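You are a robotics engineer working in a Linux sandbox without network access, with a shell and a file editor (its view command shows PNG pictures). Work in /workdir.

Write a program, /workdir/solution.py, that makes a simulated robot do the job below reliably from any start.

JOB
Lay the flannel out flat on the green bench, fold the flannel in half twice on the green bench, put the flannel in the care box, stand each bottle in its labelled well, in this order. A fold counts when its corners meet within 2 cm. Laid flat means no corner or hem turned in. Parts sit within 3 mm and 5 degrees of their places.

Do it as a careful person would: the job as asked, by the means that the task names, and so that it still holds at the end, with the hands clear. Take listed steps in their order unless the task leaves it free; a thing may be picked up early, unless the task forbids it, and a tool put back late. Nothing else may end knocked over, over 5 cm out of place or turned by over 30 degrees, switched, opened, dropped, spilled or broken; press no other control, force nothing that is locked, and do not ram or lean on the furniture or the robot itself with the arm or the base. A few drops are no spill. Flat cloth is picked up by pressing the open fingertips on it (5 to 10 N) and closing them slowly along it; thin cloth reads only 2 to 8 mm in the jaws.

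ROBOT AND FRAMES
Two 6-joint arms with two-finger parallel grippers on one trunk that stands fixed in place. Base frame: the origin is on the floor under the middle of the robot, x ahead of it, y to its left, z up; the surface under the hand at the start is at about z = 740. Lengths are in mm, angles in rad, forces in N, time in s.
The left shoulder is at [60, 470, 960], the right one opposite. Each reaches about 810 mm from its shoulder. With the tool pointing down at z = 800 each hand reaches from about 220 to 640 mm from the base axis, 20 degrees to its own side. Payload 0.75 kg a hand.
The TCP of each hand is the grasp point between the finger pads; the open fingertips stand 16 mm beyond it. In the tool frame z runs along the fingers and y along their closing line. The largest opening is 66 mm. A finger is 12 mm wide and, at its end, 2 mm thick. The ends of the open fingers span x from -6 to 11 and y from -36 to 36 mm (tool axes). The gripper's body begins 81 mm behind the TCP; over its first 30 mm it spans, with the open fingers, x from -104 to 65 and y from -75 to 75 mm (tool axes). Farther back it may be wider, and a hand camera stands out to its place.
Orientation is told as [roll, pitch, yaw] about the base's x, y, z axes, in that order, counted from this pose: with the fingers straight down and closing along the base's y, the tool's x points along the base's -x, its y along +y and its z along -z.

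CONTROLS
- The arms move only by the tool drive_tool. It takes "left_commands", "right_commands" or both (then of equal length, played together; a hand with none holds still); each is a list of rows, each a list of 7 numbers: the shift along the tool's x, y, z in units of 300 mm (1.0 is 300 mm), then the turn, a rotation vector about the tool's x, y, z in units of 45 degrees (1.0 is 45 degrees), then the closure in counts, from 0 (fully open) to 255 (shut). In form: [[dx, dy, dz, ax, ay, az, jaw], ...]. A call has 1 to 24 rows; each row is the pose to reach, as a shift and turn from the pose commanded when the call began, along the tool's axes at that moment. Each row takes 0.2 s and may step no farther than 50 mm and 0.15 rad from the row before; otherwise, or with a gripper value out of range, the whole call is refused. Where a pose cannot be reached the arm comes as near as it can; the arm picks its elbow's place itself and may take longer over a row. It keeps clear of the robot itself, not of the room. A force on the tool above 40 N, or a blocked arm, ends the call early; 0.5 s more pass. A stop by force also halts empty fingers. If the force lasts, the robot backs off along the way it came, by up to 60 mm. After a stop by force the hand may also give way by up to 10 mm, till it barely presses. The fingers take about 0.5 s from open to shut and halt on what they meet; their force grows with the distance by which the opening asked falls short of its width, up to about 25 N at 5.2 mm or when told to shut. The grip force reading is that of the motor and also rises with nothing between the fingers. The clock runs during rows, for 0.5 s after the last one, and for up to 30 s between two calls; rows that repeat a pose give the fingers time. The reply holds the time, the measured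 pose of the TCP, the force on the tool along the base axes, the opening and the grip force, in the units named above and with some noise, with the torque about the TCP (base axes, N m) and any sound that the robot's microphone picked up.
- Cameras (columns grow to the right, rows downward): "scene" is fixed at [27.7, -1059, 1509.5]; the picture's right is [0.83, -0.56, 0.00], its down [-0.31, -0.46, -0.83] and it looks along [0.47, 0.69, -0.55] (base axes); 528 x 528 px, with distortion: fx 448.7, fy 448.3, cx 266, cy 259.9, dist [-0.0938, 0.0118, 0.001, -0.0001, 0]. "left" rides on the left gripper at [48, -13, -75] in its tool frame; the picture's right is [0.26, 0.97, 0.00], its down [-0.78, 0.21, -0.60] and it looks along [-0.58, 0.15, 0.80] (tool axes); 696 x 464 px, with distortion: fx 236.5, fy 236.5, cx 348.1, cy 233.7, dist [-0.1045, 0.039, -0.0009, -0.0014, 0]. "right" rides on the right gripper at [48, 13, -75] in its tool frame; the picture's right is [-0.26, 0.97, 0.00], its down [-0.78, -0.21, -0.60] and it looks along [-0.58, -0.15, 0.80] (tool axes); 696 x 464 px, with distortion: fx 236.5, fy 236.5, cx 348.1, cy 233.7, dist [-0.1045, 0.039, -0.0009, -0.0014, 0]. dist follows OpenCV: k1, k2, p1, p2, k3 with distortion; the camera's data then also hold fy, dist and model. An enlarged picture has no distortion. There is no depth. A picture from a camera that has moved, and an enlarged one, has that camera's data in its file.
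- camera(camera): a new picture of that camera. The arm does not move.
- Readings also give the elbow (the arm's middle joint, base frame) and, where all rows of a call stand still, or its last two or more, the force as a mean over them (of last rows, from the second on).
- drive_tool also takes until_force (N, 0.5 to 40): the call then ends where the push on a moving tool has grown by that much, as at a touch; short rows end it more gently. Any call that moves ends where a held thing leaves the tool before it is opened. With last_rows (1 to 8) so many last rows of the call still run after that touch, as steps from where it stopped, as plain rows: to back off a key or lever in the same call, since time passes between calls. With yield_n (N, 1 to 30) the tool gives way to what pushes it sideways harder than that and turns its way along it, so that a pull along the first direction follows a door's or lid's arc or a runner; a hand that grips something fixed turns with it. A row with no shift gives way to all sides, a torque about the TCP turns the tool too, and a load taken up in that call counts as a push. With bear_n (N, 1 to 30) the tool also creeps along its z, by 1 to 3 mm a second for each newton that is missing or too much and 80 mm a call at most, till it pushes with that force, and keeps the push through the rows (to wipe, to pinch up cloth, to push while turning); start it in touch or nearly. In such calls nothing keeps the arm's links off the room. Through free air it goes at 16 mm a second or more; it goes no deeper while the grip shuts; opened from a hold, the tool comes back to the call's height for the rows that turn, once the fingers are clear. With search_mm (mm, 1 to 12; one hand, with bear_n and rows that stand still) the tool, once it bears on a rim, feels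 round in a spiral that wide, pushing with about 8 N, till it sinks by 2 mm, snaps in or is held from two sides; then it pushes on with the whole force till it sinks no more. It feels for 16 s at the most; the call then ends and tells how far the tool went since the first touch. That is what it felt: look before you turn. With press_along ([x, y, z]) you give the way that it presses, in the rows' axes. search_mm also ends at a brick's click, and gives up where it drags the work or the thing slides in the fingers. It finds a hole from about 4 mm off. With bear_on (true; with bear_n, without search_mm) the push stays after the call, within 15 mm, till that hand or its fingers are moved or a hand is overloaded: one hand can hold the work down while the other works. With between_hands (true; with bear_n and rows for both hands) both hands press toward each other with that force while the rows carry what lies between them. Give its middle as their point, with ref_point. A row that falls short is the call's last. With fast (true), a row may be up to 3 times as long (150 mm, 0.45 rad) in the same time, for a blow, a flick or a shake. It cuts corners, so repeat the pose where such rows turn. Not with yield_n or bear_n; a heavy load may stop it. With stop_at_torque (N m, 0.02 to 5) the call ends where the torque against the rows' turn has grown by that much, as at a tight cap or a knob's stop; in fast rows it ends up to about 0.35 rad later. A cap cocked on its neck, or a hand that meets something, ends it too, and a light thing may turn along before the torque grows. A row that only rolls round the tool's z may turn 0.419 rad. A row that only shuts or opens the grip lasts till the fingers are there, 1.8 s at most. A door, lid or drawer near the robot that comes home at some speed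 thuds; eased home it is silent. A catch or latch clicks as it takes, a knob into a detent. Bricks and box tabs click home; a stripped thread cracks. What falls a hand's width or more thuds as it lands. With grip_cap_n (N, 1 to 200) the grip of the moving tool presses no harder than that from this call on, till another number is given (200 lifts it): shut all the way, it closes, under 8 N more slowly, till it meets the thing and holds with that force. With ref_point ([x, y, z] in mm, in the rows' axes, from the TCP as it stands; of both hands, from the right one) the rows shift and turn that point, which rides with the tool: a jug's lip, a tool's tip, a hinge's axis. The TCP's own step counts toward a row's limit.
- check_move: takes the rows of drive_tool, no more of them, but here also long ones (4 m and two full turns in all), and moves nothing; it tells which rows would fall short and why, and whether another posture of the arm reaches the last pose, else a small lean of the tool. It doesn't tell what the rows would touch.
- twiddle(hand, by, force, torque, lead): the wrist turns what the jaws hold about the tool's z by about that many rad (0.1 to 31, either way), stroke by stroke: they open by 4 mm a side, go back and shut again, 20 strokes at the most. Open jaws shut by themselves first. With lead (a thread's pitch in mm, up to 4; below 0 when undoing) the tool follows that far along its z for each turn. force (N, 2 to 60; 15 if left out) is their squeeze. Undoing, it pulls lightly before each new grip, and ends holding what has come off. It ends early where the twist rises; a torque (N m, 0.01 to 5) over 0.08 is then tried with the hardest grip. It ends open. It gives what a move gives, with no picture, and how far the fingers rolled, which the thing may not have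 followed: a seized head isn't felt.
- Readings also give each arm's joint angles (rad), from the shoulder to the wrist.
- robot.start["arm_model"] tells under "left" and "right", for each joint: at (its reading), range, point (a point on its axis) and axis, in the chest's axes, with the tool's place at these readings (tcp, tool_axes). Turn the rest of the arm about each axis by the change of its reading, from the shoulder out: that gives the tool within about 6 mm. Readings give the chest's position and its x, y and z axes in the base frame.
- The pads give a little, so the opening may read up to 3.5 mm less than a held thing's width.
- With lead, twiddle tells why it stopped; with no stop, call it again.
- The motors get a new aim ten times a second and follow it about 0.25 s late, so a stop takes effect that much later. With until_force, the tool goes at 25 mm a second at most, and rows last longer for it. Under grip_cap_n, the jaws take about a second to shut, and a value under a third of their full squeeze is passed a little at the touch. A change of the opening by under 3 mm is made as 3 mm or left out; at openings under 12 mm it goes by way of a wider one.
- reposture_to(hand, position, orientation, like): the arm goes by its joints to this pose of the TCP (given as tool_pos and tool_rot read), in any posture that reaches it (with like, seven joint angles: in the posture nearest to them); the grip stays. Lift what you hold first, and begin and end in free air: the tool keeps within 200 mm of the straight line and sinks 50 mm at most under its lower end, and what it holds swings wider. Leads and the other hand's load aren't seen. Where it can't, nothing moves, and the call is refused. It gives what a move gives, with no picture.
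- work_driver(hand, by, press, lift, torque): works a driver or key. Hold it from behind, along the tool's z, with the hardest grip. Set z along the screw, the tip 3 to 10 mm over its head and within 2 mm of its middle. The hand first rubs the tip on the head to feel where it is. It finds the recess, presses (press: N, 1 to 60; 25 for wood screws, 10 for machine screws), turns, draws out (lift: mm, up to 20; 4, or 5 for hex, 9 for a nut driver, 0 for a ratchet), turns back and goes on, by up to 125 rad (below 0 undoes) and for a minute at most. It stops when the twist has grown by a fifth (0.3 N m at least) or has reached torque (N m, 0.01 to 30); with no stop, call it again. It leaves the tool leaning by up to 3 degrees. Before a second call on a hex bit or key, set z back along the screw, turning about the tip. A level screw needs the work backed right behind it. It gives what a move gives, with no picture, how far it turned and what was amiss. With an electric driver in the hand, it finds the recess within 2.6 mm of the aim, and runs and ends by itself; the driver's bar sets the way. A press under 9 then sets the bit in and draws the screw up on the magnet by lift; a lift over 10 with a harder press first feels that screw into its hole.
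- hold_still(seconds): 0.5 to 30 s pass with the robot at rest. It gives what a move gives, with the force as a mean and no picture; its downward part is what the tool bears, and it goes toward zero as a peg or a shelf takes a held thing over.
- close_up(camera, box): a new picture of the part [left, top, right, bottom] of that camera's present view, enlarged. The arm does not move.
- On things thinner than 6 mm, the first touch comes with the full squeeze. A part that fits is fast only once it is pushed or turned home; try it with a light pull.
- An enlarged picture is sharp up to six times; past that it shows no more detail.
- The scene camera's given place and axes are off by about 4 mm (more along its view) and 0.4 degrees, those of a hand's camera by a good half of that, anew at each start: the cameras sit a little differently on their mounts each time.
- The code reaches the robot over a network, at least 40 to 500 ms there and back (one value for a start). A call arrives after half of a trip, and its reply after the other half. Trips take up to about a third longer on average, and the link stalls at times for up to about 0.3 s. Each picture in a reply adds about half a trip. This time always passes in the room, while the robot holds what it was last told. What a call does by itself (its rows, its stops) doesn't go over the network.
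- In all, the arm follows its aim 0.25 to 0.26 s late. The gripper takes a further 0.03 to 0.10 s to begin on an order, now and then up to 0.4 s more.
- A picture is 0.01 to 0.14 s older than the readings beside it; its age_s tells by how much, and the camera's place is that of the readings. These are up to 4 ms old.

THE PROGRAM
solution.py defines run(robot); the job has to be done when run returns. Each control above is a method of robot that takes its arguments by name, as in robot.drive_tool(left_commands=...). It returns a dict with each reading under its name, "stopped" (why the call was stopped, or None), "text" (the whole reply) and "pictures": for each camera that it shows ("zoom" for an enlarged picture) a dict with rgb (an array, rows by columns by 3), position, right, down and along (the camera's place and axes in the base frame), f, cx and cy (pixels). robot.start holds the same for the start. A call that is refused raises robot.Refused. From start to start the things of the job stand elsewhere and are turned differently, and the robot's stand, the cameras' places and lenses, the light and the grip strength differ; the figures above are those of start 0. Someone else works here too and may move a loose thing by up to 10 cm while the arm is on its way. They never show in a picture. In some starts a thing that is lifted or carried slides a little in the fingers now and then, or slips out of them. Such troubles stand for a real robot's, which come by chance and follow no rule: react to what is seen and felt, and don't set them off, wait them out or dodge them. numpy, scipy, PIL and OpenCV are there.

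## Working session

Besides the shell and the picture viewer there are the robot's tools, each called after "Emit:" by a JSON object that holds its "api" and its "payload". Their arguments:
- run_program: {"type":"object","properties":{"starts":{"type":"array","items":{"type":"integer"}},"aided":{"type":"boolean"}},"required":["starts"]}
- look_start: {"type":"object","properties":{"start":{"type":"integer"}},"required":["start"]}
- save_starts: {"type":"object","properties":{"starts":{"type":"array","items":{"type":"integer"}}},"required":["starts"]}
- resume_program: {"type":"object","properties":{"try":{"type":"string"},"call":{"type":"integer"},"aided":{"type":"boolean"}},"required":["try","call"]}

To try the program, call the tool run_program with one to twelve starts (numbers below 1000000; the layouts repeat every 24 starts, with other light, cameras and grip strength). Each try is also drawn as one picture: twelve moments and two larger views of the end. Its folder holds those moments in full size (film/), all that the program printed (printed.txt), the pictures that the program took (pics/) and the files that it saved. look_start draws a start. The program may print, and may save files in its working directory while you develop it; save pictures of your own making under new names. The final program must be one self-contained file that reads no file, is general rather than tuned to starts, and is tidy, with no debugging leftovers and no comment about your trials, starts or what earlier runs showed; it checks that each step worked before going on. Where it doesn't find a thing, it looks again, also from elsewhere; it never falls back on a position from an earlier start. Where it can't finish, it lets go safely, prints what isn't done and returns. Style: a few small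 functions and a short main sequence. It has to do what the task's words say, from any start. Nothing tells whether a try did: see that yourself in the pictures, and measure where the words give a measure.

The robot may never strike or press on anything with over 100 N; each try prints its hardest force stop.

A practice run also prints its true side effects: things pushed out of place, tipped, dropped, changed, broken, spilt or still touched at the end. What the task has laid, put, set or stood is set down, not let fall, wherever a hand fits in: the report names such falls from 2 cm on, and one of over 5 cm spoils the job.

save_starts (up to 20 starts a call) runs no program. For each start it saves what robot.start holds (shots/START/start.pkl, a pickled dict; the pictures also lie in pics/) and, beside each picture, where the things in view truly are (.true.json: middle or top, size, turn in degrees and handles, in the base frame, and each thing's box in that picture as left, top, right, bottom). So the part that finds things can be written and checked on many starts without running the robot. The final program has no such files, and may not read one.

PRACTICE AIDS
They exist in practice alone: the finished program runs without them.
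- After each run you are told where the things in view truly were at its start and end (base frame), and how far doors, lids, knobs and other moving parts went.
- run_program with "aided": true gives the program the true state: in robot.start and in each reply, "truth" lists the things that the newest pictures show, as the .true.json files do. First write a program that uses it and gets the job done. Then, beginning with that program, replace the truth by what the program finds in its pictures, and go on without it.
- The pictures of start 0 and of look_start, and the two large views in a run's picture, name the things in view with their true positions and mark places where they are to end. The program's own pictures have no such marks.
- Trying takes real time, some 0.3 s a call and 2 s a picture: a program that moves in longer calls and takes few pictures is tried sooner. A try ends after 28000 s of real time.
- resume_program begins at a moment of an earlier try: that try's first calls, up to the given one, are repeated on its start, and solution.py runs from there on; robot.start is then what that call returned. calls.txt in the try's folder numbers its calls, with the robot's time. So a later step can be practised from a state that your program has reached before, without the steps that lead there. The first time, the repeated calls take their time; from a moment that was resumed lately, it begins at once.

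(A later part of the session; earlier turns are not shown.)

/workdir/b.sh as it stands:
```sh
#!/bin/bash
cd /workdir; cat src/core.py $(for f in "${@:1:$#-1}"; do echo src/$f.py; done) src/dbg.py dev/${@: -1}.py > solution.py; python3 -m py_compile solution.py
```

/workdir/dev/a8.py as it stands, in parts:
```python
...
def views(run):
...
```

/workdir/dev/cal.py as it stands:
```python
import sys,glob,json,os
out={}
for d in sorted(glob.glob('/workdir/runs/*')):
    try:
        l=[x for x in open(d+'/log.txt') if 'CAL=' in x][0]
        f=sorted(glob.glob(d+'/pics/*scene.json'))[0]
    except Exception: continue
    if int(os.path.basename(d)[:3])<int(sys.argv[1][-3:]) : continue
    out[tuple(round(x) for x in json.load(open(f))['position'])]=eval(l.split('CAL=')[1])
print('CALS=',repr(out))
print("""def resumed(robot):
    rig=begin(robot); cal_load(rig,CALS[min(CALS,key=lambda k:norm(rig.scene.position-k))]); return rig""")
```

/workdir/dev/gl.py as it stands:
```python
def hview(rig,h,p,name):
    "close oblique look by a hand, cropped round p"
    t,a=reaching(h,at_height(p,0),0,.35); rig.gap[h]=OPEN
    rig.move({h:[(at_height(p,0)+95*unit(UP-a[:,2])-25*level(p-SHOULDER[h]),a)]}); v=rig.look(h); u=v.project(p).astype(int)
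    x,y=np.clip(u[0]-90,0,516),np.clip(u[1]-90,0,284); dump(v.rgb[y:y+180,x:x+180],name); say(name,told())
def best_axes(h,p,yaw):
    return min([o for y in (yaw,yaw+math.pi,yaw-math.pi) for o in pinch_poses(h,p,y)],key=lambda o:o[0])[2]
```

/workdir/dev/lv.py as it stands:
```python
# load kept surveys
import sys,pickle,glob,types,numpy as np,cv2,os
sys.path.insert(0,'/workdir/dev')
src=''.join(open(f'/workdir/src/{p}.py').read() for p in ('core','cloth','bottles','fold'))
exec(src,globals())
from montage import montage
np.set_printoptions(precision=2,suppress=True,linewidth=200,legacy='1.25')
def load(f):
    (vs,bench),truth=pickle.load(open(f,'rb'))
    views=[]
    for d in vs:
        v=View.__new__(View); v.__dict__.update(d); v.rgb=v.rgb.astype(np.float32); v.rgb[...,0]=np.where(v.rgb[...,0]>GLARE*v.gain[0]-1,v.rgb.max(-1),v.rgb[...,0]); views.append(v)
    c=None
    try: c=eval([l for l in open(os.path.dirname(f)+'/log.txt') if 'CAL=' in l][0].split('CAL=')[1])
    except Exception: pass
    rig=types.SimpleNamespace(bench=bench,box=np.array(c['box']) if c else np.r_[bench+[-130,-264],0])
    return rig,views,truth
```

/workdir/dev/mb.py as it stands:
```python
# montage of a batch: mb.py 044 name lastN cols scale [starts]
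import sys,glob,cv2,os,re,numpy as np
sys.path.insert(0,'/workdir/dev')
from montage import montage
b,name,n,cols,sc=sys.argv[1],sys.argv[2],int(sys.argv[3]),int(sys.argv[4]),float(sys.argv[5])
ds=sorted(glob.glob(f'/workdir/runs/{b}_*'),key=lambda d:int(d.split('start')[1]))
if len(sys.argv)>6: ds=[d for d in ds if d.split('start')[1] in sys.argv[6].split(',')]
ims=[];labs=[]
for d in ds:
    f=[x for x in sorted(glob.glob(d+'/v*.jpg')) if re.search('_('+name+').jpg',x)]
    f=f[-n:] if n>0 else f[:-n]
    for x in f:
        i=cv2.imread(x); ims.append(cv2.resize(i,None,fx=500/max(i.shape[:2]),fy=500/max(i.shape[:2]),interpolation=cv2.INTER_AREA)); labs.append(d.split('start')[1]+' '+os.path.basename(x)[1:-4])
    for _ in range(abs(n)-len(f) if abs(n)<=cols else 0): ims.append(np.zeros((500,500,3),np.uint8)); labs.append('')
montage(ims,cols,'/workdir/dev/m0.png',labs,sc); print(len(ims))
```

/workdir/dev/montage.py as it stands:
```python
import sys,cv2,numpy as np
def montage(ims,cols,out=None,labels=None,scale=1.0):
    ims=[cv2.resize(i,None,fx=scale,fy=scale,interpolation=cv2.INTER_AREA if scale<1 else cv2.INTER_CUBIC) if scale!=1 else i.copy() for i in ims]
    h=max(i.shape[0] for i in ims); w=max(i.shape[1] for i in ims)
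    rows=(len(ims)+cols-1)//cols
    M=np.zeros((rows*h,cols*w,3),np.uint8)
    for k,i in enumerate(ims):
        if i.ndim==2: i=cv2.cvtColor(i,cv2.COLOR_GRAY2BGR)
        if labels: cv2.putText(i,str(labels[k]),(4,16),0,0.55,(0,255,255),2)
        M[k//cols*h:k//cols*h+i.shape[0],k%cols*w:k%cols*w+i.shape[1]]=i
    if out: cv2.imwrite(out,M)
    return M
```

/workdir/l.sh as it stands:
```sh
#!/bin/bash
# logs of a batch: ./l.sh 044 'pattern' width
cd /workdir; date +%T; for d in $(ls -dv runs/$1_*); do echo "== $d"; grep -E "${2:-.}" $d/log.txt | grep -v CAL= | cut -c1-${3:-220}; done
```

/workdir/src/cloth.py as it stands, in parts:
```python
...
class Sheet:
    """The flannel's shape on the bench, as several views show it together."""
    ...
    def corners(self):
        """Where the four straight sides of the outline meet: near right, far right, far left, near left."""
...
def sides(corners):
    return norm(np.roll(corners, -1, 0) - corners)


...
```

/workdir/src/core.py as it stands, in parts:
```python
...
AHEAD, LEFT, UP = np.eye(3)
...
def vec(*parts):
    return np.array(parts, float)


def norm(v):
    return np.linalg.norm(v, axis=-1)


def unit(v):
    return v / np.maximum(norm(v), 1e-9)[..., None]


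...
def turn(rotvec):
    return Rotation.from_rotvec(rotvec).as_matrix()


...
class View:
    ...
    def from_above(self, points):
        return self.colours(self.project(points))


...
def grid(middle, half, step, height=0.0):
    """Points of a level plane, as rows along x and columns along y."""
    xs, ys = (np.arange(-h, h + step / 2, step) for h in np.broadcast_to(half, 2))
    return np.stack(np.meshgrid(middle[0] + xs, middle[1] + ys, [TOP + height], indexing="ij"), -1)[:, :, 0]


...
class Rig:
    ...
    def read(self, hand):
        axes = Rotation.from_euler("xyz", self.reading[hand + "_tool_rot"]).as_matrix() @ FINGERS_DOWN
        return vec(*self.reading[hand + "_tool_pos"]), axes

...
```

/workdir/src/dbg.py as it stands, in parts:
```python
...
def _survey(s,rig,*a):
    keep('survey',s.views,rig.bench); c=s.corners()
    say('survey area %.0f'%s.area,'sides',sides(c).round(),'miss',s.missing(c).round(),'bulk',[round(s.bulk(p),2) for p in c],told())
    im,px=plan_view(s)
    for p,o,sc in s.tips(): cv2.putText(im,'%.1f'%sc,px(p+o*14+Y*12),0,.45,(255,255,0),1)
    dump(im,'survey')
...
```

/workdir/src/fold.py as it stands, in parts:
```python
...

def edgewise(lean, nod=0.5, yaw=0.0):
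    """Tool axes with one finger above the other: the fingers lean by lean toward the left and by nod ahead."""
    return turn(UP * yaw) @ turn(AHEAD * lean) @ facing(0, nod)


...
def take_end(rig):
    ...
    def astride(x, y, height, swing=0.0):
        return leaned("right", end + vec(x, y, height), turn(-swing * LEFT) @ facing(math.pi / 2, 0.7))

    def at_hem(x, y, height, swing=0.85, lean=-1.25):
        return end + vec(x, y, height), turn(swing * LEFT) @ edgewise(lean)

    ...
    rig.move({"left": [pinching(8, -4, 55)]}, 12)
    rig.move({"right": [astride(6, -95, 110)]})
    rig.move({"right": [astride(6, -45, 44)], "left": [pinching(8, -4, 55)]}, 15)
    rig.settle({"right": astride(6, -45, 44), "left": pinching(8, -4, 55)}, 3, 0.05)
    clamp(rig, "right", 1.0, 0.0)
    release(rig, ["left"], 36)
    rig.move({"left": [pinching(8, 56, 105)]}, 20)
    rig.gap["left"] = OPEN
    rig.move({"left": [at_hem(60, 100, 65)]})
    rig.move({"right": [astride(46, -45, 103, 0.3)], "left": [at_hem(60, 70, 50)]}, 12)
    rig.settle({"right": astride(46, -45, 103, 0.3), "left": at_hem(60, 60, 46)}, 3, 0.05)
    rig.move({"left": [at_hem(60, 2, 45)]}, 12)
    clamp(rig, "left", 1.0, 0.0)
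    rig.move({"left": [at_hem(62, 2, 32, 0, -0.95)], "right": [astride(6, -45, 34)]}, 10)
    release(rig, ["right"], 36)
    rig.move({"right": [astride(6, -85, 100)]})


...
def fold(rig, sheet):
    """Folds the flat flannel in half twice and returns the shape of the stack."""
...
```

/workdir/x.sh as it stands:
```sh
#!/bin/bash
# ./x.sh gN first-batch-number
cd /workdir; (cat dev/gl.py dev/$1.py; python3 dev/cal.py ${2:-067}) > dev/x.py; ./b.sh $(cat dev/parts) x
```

```bash
cd /workdir; ./l.sh '07[45]' . 200 | grep -v -E 'WRIST|gaps'; python3 dev/mb.py '07[45]' 'lcam|clamped|end_taken|fold2|survey|trouble' -5 5 0.7
```

```text
19:59:59
== runs/074_start44
[7 t=328 r=44] clamp right 2.1
[15 t=353 r=107] clamp left 2.2
[16 t=353 r=109] clamped [[444, 196, 741], [451, -99, 741], [447, -100, 742], [435, 192, 741]] open 0.38 top 858.0 [4, 10, 291, 292, 295, 296]
[16 t=353 r=109] cl left tip [386.  163.7 785.3] tilt 57 gap 2.2 F [-2.8, 2.0, 4.3]
[20 t=360 r=128] end_taken [[434, 192, 746], [451, -98, 741], [446, -99, 742], [444, 194, 741]] open 0.46 top 791.0 [5, 11, 291, 291, 292, 293]
[20 t=360 r=128] taken left tip [390.3 161.2 773.4] tilt 60 gap 2.1 F [1.5, 0.9, 1.5]
[26 t=373 r=160] TEXT left hand out of reach, approached as far as the arm can: row 8 (row 8: joint 4 at its end (1 is at the shoulder); short by 9.0 mm and 0.105 rad) | left joints allow a turn about
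[27 t=374 r=164] TEXT left hand out of reach, approached as far as the arm can: row 2 (row 2: joint 4 at its end (1 is at the shoulder); short by 8.0 mm and 0.017 rad) | left joints allow a turn about
[28 t=375 r=167] TEXT left hand out of reach, approached as far as the arm can: row 1 (row 1: joint 4 at its end (1 is at the shoulder); short by 34.0 mm and 0.105 rad) | left joints allow a turn abou
[29 t=376 r=170] TEXT left hand out of reach, approached as far as the arm can: row 1 (row 1: joint 4 at its end (1 is at the shoulder); short by 34.0 mm and 0.105 rad) | left joints allow a turn abou
[30 t=378 r=173] TEXT left hand out of reach, approached as far as the arm can: row 1 (row 1: joint 4 at its end (1 is at the shoulder); short by 36.0 mm and 0.105 rad) | left joints allow a turn abou
[31 t=379 r=175] TEXT left hand out of reach, approached as far as the arm can: row 1 (row 1: joint 4 at its end (1 is at the shoulder); short by 32.0 mm and 0.105 rad) | left joints allow a turn abou
[32 t=380 r=178] TEXT left hand out of reach, approached as far as the arm can: row 1 (row 1: joint 4 at its end (1 is at the shoulder); short by 35.0 mm and 0.105 rad) | left joints allow a turn abou
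[34 t=383 r=183] TEXT left hand out of reach, approached as far as the arm can: row 1 (row 1: joint 4 at its end (1 is at the shoulder); short by 9.0 mm and 0.017 rad) | left joints allow a turn about
[35 t=384 r=184] TEXT left hand out of reach, approached as far as the arm can: row 1 (row 1: joint 4 at its end (1 is at the shoulder); short by 10.0 mm and 0.017 rad) | left joints allow a turn abou
[36 t=384 r=185] fold2 [[478, 352, 741], [477, 56, 742], [472, 53, 742], [479, 348, 741]] open 0.51 top 752.0 [4, 6, 292, 295, 296, 299]
[37 t=386 r=186] TEXT left hand out of reach, approached as far as the arm can: row 2 (row 2: joint 4 at its end (1 is at the shoulder); short by 11.0 mm and 0.017 rad) | left joints allow a turn abou
[38 t=391 r=190] REPOSTURE left [0.435, -0.026, 0.0, 1.658, 0.079, 1.532, -0.028]
[46 t=396 r=202] survey area 46570 sides [158. 296. 155. 296.] miss [8. 5. 2. 3.] bulk [0.04, 0.0, 0.0, 0.0] [[478, 352, 741], [477, 56, 742], [472, 53, 742], [479, 348, 741]] open 0.51 top 752.0
== runs/075_start25
[7 t=257 r=32] clamp right 2.2
[15 t=273 r=79] clamp left 2.0
[16 t=273 r=80] clamped [[437, 191, 741], [443, -103, 742], [437, -101, 741], [434, 192, 741]] open 0.38 top 858.0 [3, 6, 292, 293, 294, 295]
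[16 t=273 r=80] cl left tip [383.8 168.4 781.9] tilt 57 gap 2.0 F [-3.7, 1.7, 1.7]
[20 t=279 r=100] end_taken [[434, 189, 748], [443, -102, 742], [437, -100, 741], [436, 192, 741]] open 0.47 top 777.0 [6, 8, 289, 291, 292, 294]
[20 t=279 r=100] taken left tip [392.7 165.2 776.1] tilt 60 gap 2.0 F [2.1, -0.8, 4.3]
[26 t=288 r=134] TEXT left hand out of reach, approached as far as the arm can: row 8 (row 8: joint 4 at its end (1 is at the shoulder); short by 12.0 mm and 0.14 rad) | left joints allow a turn about
[27 t=289 r=137] TEXT left hand out of reach, approached as far as the arm can: row 2 (row 2: joint 4 at its end (1 is at the shoulder); short by 8.0 mm and 0.017 rad) | left joints allow a turn about
[28 t=290 r=139] TEXT left hand out of reach, approached as far as the arm can: row 1 (row 1: joint 4 at its end (1 is at the shoulder); short by 36.0 mm and 0.105 rad) | left joints allow a turn abou
[29 t=291 r=141] TEXT left hand out of reach, approached as far as the arm can: row 1 (row 1: joint 4 at its end (1 is at the shoulder); short by 35.0 mm and 0.105 rad) | left joints allow a turn abou
[30 t=291 r=144] TEXT left hand out of reach, approached as far as the arm can: row 1 (row 1: joint 4 at its end (1 is at the shoulder); short by 35.0 mm and 0.105 rad) | left joints allow a turn abou
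[31 t=292 r=146] TEXT left hand out of reach, approached as far as the arm can: row 1 (row 1: joint 4 at its end (1 is at the shoulder); short by 37.0 mm and 0.105 rad) | left joints allow a turn abou
[32 t=293 r=148] TEXT left hand out of reach, approached as far as the arm can: row 1 (row 1: joint 4 at its end (1 is at the shoulder); short by 35.0 mm and 0.105 rad) | left joints allow a turn abou
[34 t=295 r=152] TEXT left hand out of reach, approached as far as the arm can: row 1 (row 1: joint 4 at its end (1 is at the shoulder); short by 9.0 mm and 0.035 rad) | left joints allow a turn about
[35 t=296 r=153] TEXT left hand out of reach, approached as far as the arm can: row 1 (row 1: joint 4 at its end (1 is at the shoulder); short by 9.0 mm and 0.035 rad) | left joints allow a turn about
[36 t=296 r=154] fold2 [[462, 346, 745], [475, 52, 742], [469, 52, 741], [464, 346, 741]] open 0.51 top 748.0 [4, 6, 294, 294, 294, 294]
[38 t=301 r=158] REPOSTURE left [0.511, -0.007, 0.0, 1.625, -0.054, 1.567, 0.017]
[46 t=305 r=164] survey area 47174 sides [159. 295. 154. 300.] miss [4. 4. 2. 4.] bulk [0.0, 0.01, 0.0, 0.0] [[462, 346, 745], [475, 52, 742], [469, 52, 741], [464, 346, 741]] open 0.51 top 748.0
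10
```

View /workdir/dev/m0.png

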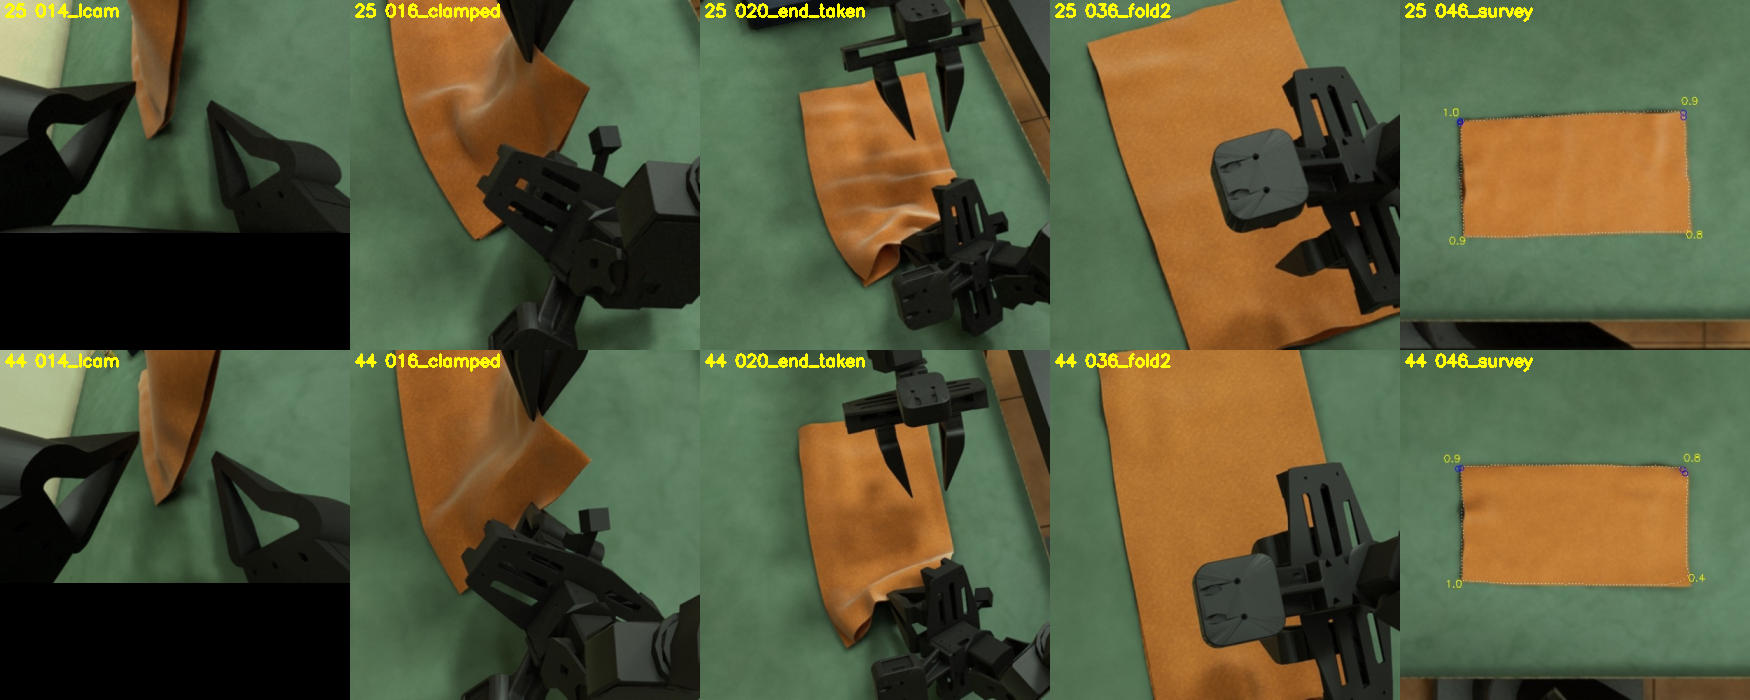

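```bash
cd /workdir; python3 - <<'E'
p='src/fold.py'; s=open(p).read()
s=s.replace("def edgewise(lean, nod=0.5,","def edgewise(lean, nod=0.3,")
s=s.replace("""swing=0.85, lean=-1.25):
        return end + vec(x, y, height), turn(swing * LEFT) @ edgewise(lean)""","""swing=0.8, lean=-1.1):
        return end + vec(x, y, height), turn(swing * LEFT) @ edgewise(lean, 0.37)""")
s=s.replace("""[at_hem(62, 2, 32, 0, -0.95)], "right": [astride(6, -45, 34)]}""","""[at_hem(50, 4, 32, 0, -0.95)], "right": [astride(-4, -45, 34)]}""").replace("astride(6, -85, 100)","astride(-4, -85, 100)")
s=s.replace("at_hem(60, 2, 45)","at_hem(58, 0, 44)")
open(p,'w').write(s)
E
./x.sh g36 067
```

```text
(no output)
```

Emit:
{"api": "resume_program", "payload": {"try": "067_start44", "call": 178, "aided": true}}

```text
start 44: the program ran to its end; ended at 398 s after 41 calls; force stops 0; side effects: none; picture: runs/076_start44/film.png
truly, at the start (base frame, mm): flannel middle [374.0, 155.0, 759.0], its own corners [[452.0, 127.0, 741.0], [392.0, 50.0, 742.0], [314.0, 143.0, 741.0], [475.0, 264.0, 748.0]], 30% lying open; green bench top [498.0, -80.0, 740.0], turned -90.0 degrees; care box top [368.0, -344.0, 744.0], turned -90.0 degrees; polish bottle middle [747.0, -301.0, 791.0], turned -159.0 degrees; oil bottle middle [559.0, -325.0, 785.0], turned -60.0 degrees; care box middle [368.0, -370.0, 756.0], turned -90.0 degrees
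truly, at the end (base frame, mm): flannel middle [391.0, 114.0, 745.0], its own corners [[472.0, 39.0, 748.0], [469.0, 54.0, 741.0], [463.0, 53.0, 741.0], [386.0, 106.0, 745.0]], 27% lying open; green bench top [498.0, -80.0, 740.0], turned -90.0 degrees; care box top [368.0, -344.0, 744.0], turned -90.0 degrees; polish bottle middle [545.0, -446.0, 791.0], turned -119.0 degrees; oil bottle middle [559.0, -325.0, 785.0], turned -60.0 degrees; care box middle [368.0, -370.0, 756.0], turned -90.0 degrees
```

Emit:
{"api": "resume_program", "payload": {"try": "067_start37", "call": 220, "aided": true}}

```text
start 37: the program ran to its end; ended at 434 s after 40 calls; force stops 0; side effects: none; picture: runs/077_start37/film.png
truly, at the start (base frame, mm): flannel middle [464.0, 234.0, 765.0], its own corners [[506.0, 218.0, 741.0], [471.0, 122.0, 749.0], [418.0, 205.0, 741.0], [458.0, 384.0, 756.0]], 23% lying open; green bench top [498.0, -80.0, 740.0], turned -90.0 degrees; care box top [368.0, -344.0, 744.0], turned -90.0 degrees; polish bottle middle [613.0, -206.0, 791.0], turned -37.0 degrees; oil bottle middle [668.0, -443.0, 785.0], turned -127.0 degrees; care box middle [368.0, -370.0, 756.0], turned -90.0 degrees
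truly, at the end (base frame, mm): flannel middle [390.0, 111.0, 744.0], its own corners [[462.0, 37.0, 743.0], [459.0, 39.0, 741.0], [458.0, 40.0, 750.0], [456.0, 37.0, 744.0]], 26% lying open; green bench top [498.0, -80.0, 740.0], turned -90.0 degrees; care box top [368.0, -344.0, 744.0], turned -90.0 degrees; polish bottle middle [550.0, -449.0, 791.0], turned -60.0 degrees; oil bottle middle [668.0, -443.0, 785.0], turned -127.0 degrees; care box middle [368.0, -370.0, 756.0], turned -90.0 degrees
```

```bash
cd /workdir; ./l.sh '07[67]' . 200 | grep -v -E 'WRIST|gaps'; python3 dev/mb.py '07[67]' 'lcam|clamped|end_taken|fold2|survey|trouble' -5 5 0.7
```

```text
20:16:18
== runs/076_start44
[7 t=333 r=61] clamp right 2.1
[17 t=356 r=143] clamp left 2.3
[18 t=356 r=146] clamped [[426, 195, 741], [446, -94, 741], [442, -95, 742], [422, 193, 741]] open 0.36 top 865.0 [4, 4, 288, 289, 290, 290]
[18 t=356 r=146] cl left tip [386.2 161.1 785.3] tilt 56 gap 2.3 F [-1.7, 1.0, 3.0]
[22 t=364 r=164] end_taken [[419, 197, 744], [446, -90, 741], [441, -90, 742], [423, 198, 741]] open 0.45 top 784.0 [5, 5, 288, 288, 289, 289]
[22 t=364 r=164] taken left tip [376.  164.9 770.5] tilt 57 gap 2.3 F [2.2, -1.0, 1.3]
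[37 t=392 r=240] fold2 [[472, 39, 748], [469, 54, 741], [463, 53, 741], [386, 106, 745]] open 0.27 top 763.0 [6, 17, 18, 94, 98, 109]
[41 t=396 r=245] survey area 24044 sides [161. 148. 161. 149.] miss [14.  4.  4.  3.] bulk [0.04, 0.03, 0.18, 0.06] [[472, 39, 748], [469, 54, 741], [463, 53, 741], [386, 106, 745]] open 0.27 top 763.
== runs/077_start37
[7 t=377 r=27] clamp right 2.1
[16 t=396 r=60] clamp left 2.3
[17 t=396 r=61] clamped [[453, -110, 742], [448, -108, 741], [421, 202, 741], [428, 196, 744]] open 0.37 top 862.0 [5, 10, 305, 307, 311, 314]
[17 t=396 r=61] cl left tip [382.9 173.7 783.2] tilt 56 gap 2.3 F [-4.7, 1.3, 5.0]
[21 t=403 r=81] end_taken [[451, -105, 742], [447, -103, 741], [434, 213, 744], [437, 203, 754]] open 0.49 top 775.0 [5, 14, 306, 309, 316, 318]
[21 t=403 r=81] taken left tip [375.5 179.1 771.6] tilt 57 gap 2.1 F [1.9, 0.0, -0.1]
[36 t=430 r=156] fold2 [[462, 37, 743], [459, 39, 741], [458, 40, 750], [456, 37, 744]] open 0.26 top 759.0 [4, 5, 6, 7, 9, 9]
[40 t=433 r=161] survey area 23458 sides [145. 157. 148. 157.] miss [4. 1. 2. 3.] bulk [0.01, 0.02, 0.03, 0.05] [[462, 37, 743], [459, 39, 741], [458, 40, 750], [456, 37, 744]] open 0.26 top 759.0
10
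```

View /workdir/dev/m0.png

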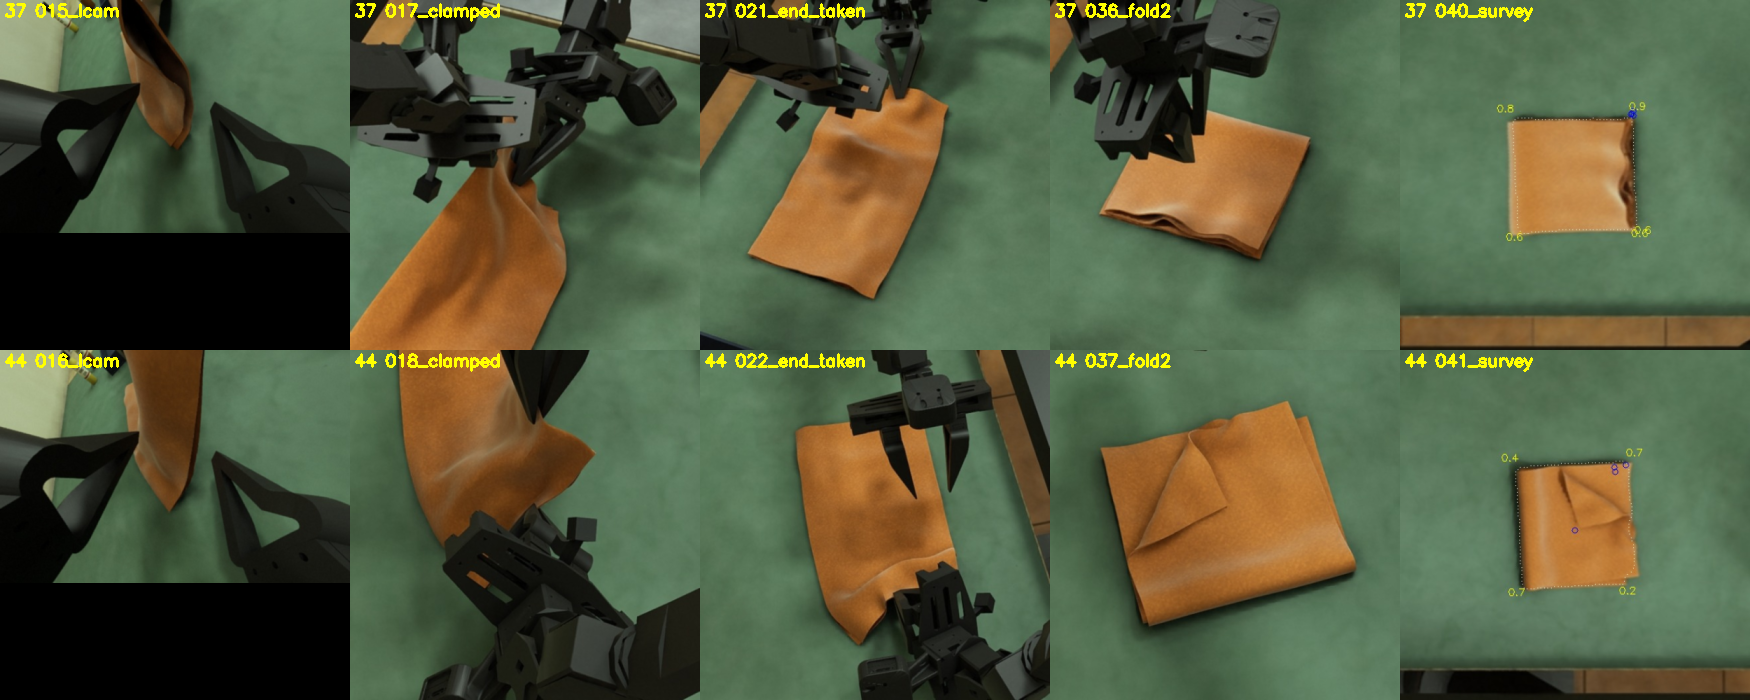

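```bash
cd /workdir; python3 - <<'E'
p='src/fold.py'; s=open(p).read()
s=s.replace("edgewise(lean, 0.37)","edgewise(lean, 0.4)")
s=s.replace("astride(46, -45, 103, 0.3)","astride(52, -45, 109, 0.3)").replace("at_hem(60, 70, 50)","at_hem(68, 70, 45)").replace("at_hem(60, 60, 46)","at_hem(68, 60, 40)").replace("at_hem(58, 0, 44)","at_hem(68, 0, 38)").replace("at_hem(60, 100, 65)","at_hem(68, 100, 65)")
s=s.replace("at_hem(50, 4, 32, 0, -0.95)","at_hem(66, 4, 32, 0, -0.95)")
open(p,'w').write(s)
E
./x.sh g36 067
```

```text
(no output)
```

Emit:
{"api": "resume_program", "payload": {"try": "067_start44", "call": 178, "aided": true}}

```text
start 44: the program ran to its end; ended at 398 s after 40 calls; force stops 0; side effects: none; picture: runs/078_start44/film.png
truly, at the start (base frame, mm): flannel middle [374.0, 155.0, 759.0], its own corners [[452.0, 127.0, 741.0], [392.0, 50.0, 742.0], [314.0, 143.0, 741.0], [475.0, 264.0, 748.0]], 30% lying open; green bench top [498.0, -80.0, 740.0], turned -90.0 degrees; care box top [368.0, -344.0, 744.0], turned -90.0 degrees; polish bottle middle [747.0, -301.0, 791.0], turned -159.0 degrees; oil bottle middle [559.0, -325.0, 785.0], turned -60.0 degrees; care box middle [368.0, -370.0, 756.0], turned -90.0 degrees
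truly, at the end (base frame, mm): flannel middle [379.0, 125.0, 744.0], its own corners [[450.0, 47.0, 743.0], [451.0, 54.0, 742.0], [445.0, 54.0, 741.0], [452.0, 58.0, 746.0]], 26% lying open; green bench top [498.0, -80.0, 740.0], turned -90.0 degrees; care box top [368.0, -344.0, 744.0], turned -90.0 degrees; polish bottle middle [545.0, -446.0, 791.0], turned -119.0 degrees; oil bottle middle [559.0, -325.0, 785.0], turned -60.0 degrees; care box middle [368.0, -370.0, 756.0], turned -90.0 degrees
```

Emit:
{"api": "resume_program", "payload": {"try": "067_start25", "call": 178, "aided": true}}

```text
start 25: the program ran to its end; ended at 306 s after 39 calls; force stops 0; side effects: none; picture: runs/079_start25/film.png
truly, at the start (base frame, mm): flannel middle [423.0, 139.0, 761.0], its own corners [[462.0, 102.0, 741.0], [398.0, 39.0, 748.0], [372.0, 92.0, 751.0], [474.0, 277.0, 744.0]], 28% lying open; green bench top [498.0, -80.0, 740.0], turned -90.0 degrees; care box top [368.0, -344.0, 744.0], turned -90.0 degrees; polish bottle middle [543.0, -327.0, 791.0], turned -174.0 degrees; oil bottle middle [656.0, -238.0, 785.0], turned -60.0 degrees; care box middle [368.0, -370.0, 756.0], turned -90.0 degrees
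truly, at the end (base frame, mm): flannel middle [393.0, 121.0, 744.0], its own corners [[471.0, 50.0, 744.0], [468.0, 55.0, 742.0], [463.0, 56.0, 741.0], [472.0, 56.0, 746.0]], 26% lying open; green bench top [498.0, -80.0, 740.0], turned -90.0 degrees; care box top [368.0, -344.0, 744.0], turned -90.0 degrees; polish bottle middle [543.0, -327.0, 791.0], turned -174.0 degrees; oil bottle middle [547.0, -449.0, 785.0], turned -76.0 degrees; care box middle [368.0, -370.0, 756.0], turned -90.0 degrees
```

```bash
cd /workdir; ./l.sh '07[89]' . 200 | grep -v -E 'WRIST|gaps'; python3 dev/mb.py '07[89]' 'lcam|clamped|end_taken|fold2|survey|trouble' -5 5 0.6
```

```text
20:24:53
== runs/078_start44
[7 t=329 r=46] clamp right 2.1
[15 t=355 r=112] clamp left 2.1
[16 t=355 r=115] clamped [[423, 195, 742], [447, -92, 741], [442, -92, 742], [416, 192, 741]] open 0.35 top 867.0 [5, 8, 285, 286, 288, 288]
[16 t=355 r=115] cl left tip [394.4 162.  777.7] tilt 55 gap 2.1 F [-1.4, 0.5, 3.0]
[20 t=362 r=134] end_taken [[444, 198, 760], [446, -90, 741], [442, -90, 742], [430, 199, 744]] open 0.46 top 785.0 [4, 21, 289, 289, 289, 289]
[20 t=362 r=134] taken left tip [394.5 163.3 773.2] tilt 58 gap 2.1 F [0.8, -0.1, 1.5]
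[35 t=391 r=204] fold2 [[450, 47, 743], [451, 54, 742], [445, 54, 741], [452, 58, 746]] open 0.26 top 759.0 [6, 6, 7, 9, 9, 12]
[40 t=396 r=210] survey area 23652 sides [161. 148. 158. 143.] miss [4. 5. 4. 2.] bulk [0.03, 0.01, 0.13, 0.08] [[450, 47, 743], [451, 54, 742], [445, 54, 741], [452, 58, 746]] open 0.26 top 759.0
== runs/079_start25
[7 t=258 r=35] clamp right 2.2
[15 t=275 r=77] clamp left 2.2
[16 t=275 r=78] clamped [[440, 190, 741], [442, -103, 742], [436, -100, 741], [436, 191, 741]] open 0.37 top 861.0 [4, 7, 290, 291, 293, 294]
[16 t=275 r=78] cl left tip [393.9 165.9 775.9] tilt 55 gap 2.2 F [-0.3, 0.3, 0.9]
[20 t=280 r=92] end_taken [[449, 193, 757], [442, -100, 742], [436, -98, 741], [448, 193, 752]] open 0.48 top 770.0 [5, 6, 291, 292, 293, 293]
[20 t=280 r=92] taken left tip [392.6 167.8 771.4] tilt 57 gap 2.2 F [2.9, -1.9, -0.6]
[35 t=303 r=150] fold2 [[471, 50, 744], [468, 55, 742], [463, 56, 741], [472, 56, 746]] open 0.26 top 758.0 [5, 6, 6, 6, 10, 10]
[39 t=306 r=154] survey area 23949 sides [163. 149. 160. 142.] miss [7. 5. 4. 3.] bulk [0.02, 0.02, 0.11, 0.09] [[471, 50, 744], [468, 55, 742], [463, 56, 741], [472, 56, 746]] open 0.26 top 758.0
10
```

View /workdir/dev/m0.png

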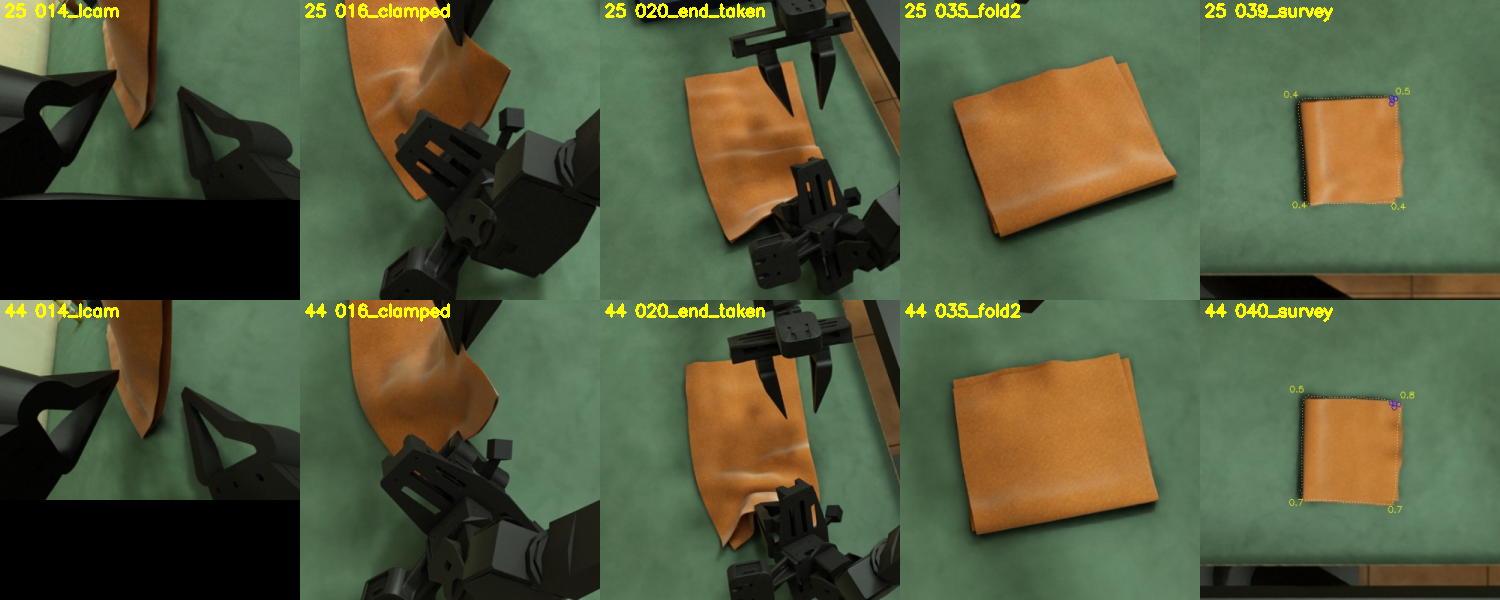

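```bash
cd /workdir; cat > dev/st.py <<'E'
exec(open('/workdir/dev/lv.py').read())
ims=[];labs=[]
for f in sorted(glob.glob('/workdir/runs/0[6-9]*/k*_survey.pkl')):
    try: rig,views,t=load(f)
    except Exception: continue
    fl=t.get('flannel')
    if not fl or not 0.23<fl['lies_open']<0.3 or fl['top_z']>782: continue
    s=Sheet(rig,views); c=s.corners()
    if abs(sides(c)-150).max()>30: continue
    own=np.array(fl['own_corners']); meet=norm(own[:,None]-own).max()
    v=views[-1]; g=grid(s.middle,100,1,10)
    red=np.log(cv2.GaussianBlur(v.from_above(g)[...,:2].sum(-1),(0,0),1)+20)
    e=np.hypot(*np.gradient(red))
    inner=np.min([(g-a)@np.cross(UP,unit(b-a)) for a,b in zip(c,np.roll(c,-1,0))],0)>24
    m=np.sort(e[inner])[[-40,-150,-400]]
    print(f.split('runs/')[1][:17],'meet %d'%meet,'top',fl['top_z'],sides(c).round(),int(s.area),(m*1000).round())
    im=np.clip(v.from_above(g),0,255).astype(np.uint8)[...,::-1]; ims.append(np.vstack([im,cv2.cvtColor(np.clip(e*inner*4000,0,255).astype(np.uint8),cv2.COLOR_GRAY2BGR)])); labs.append(f.split('runs/')[1][:12])
montage(ims,10,'/workdir/dev/m0.png',labs,0.9)
E
python3 dev/st.py
```

```text
062_start3/k067_s meet 12 top 764.0 [159. 149. 160. 149.] 24210 [120.  74.  24.]
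062_start3/k079_s meet 12 top 762.0 [160. 147. 157. 149.] 23967 [24. 20. 15.]
063_start3/k005_s meet 12 top 762.0 [160. 148. 157. 149.] 23865 [24. 19. 15.]
064_start3/k005_s meet 12 top 762.0 [160. 148. 157. 148.] 23856 [22. 19. 15.]
065_start3/k005_s meet 12 top 762.0 [160. 147. 157. 149.] 23834 [23. 19. 15.]
066_start3/k005_s meet 12 top 762.0 [160. 148. 157. 148.] 23856 [22. 19. 15.]
067_start24/k314_ meet 13 top 757.0 [167. 148. 157. 143.] 23762 [19. 17. 14.]
067_start24/k326_ meet 12 top 755.0 [154. 140. 160. 149.] 23152 [14. 12. 11.]
067_start26/k190_ meet 12 top 758.0 [146. 154. 147. 157.] 23150 [15. 13. 11.]
067_start26/k203_ meet 13 top 758.0 [147. 153. 145. 153.] 22790 [12. 11.  9.]
067_start40/k422_ meet 23 top 761.0 [152. 166. 149. 159.] 24453 [23. 20. 17.]
067_start40/k434_ meet 25 top 758.0 [151. 161. 154. 164.] 24826 [19. 17. 14.]
067_start41/k371_ meet 15 top 758.0 [146. 157. 149. 155.] 23384 [17. 16. 14.]
067_start41/k386_ meet 12 top 757.0 [150. 154. 146. 153.] 23105 [18. 17. 15.]
067_start44/k222_ meet 14 top 776.0 [159. 150. 157. 141.] 23289 [91. 39. 28.]
067_start44/k237_ meet 14 top 777.0 [158. 133. 156. 148.] 22509 [172.  96.  41.]
069_start44/k055_ meet 13 top 770.0 [158. 149. 156. 147.] 23589 [74. 30. 22.]
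076_start44/k041_ meet 109 top 763.0 [161. 148. 161. 149.] 24034 [154.  99.  48.]
077_start37/k040_ meet 9 top 759.0 [145. 157. 148. 157.] 23458 [12. 10.  8.]
078_start44/k040_ meet 11 top 759.0 [161. 148. 158. 143.] 23640 [12. 10.  9.]
079_start25/k039_ meet 10 top 758.0 [163. 149. 160. 142.] 23953 [13. 11.  9.]
```

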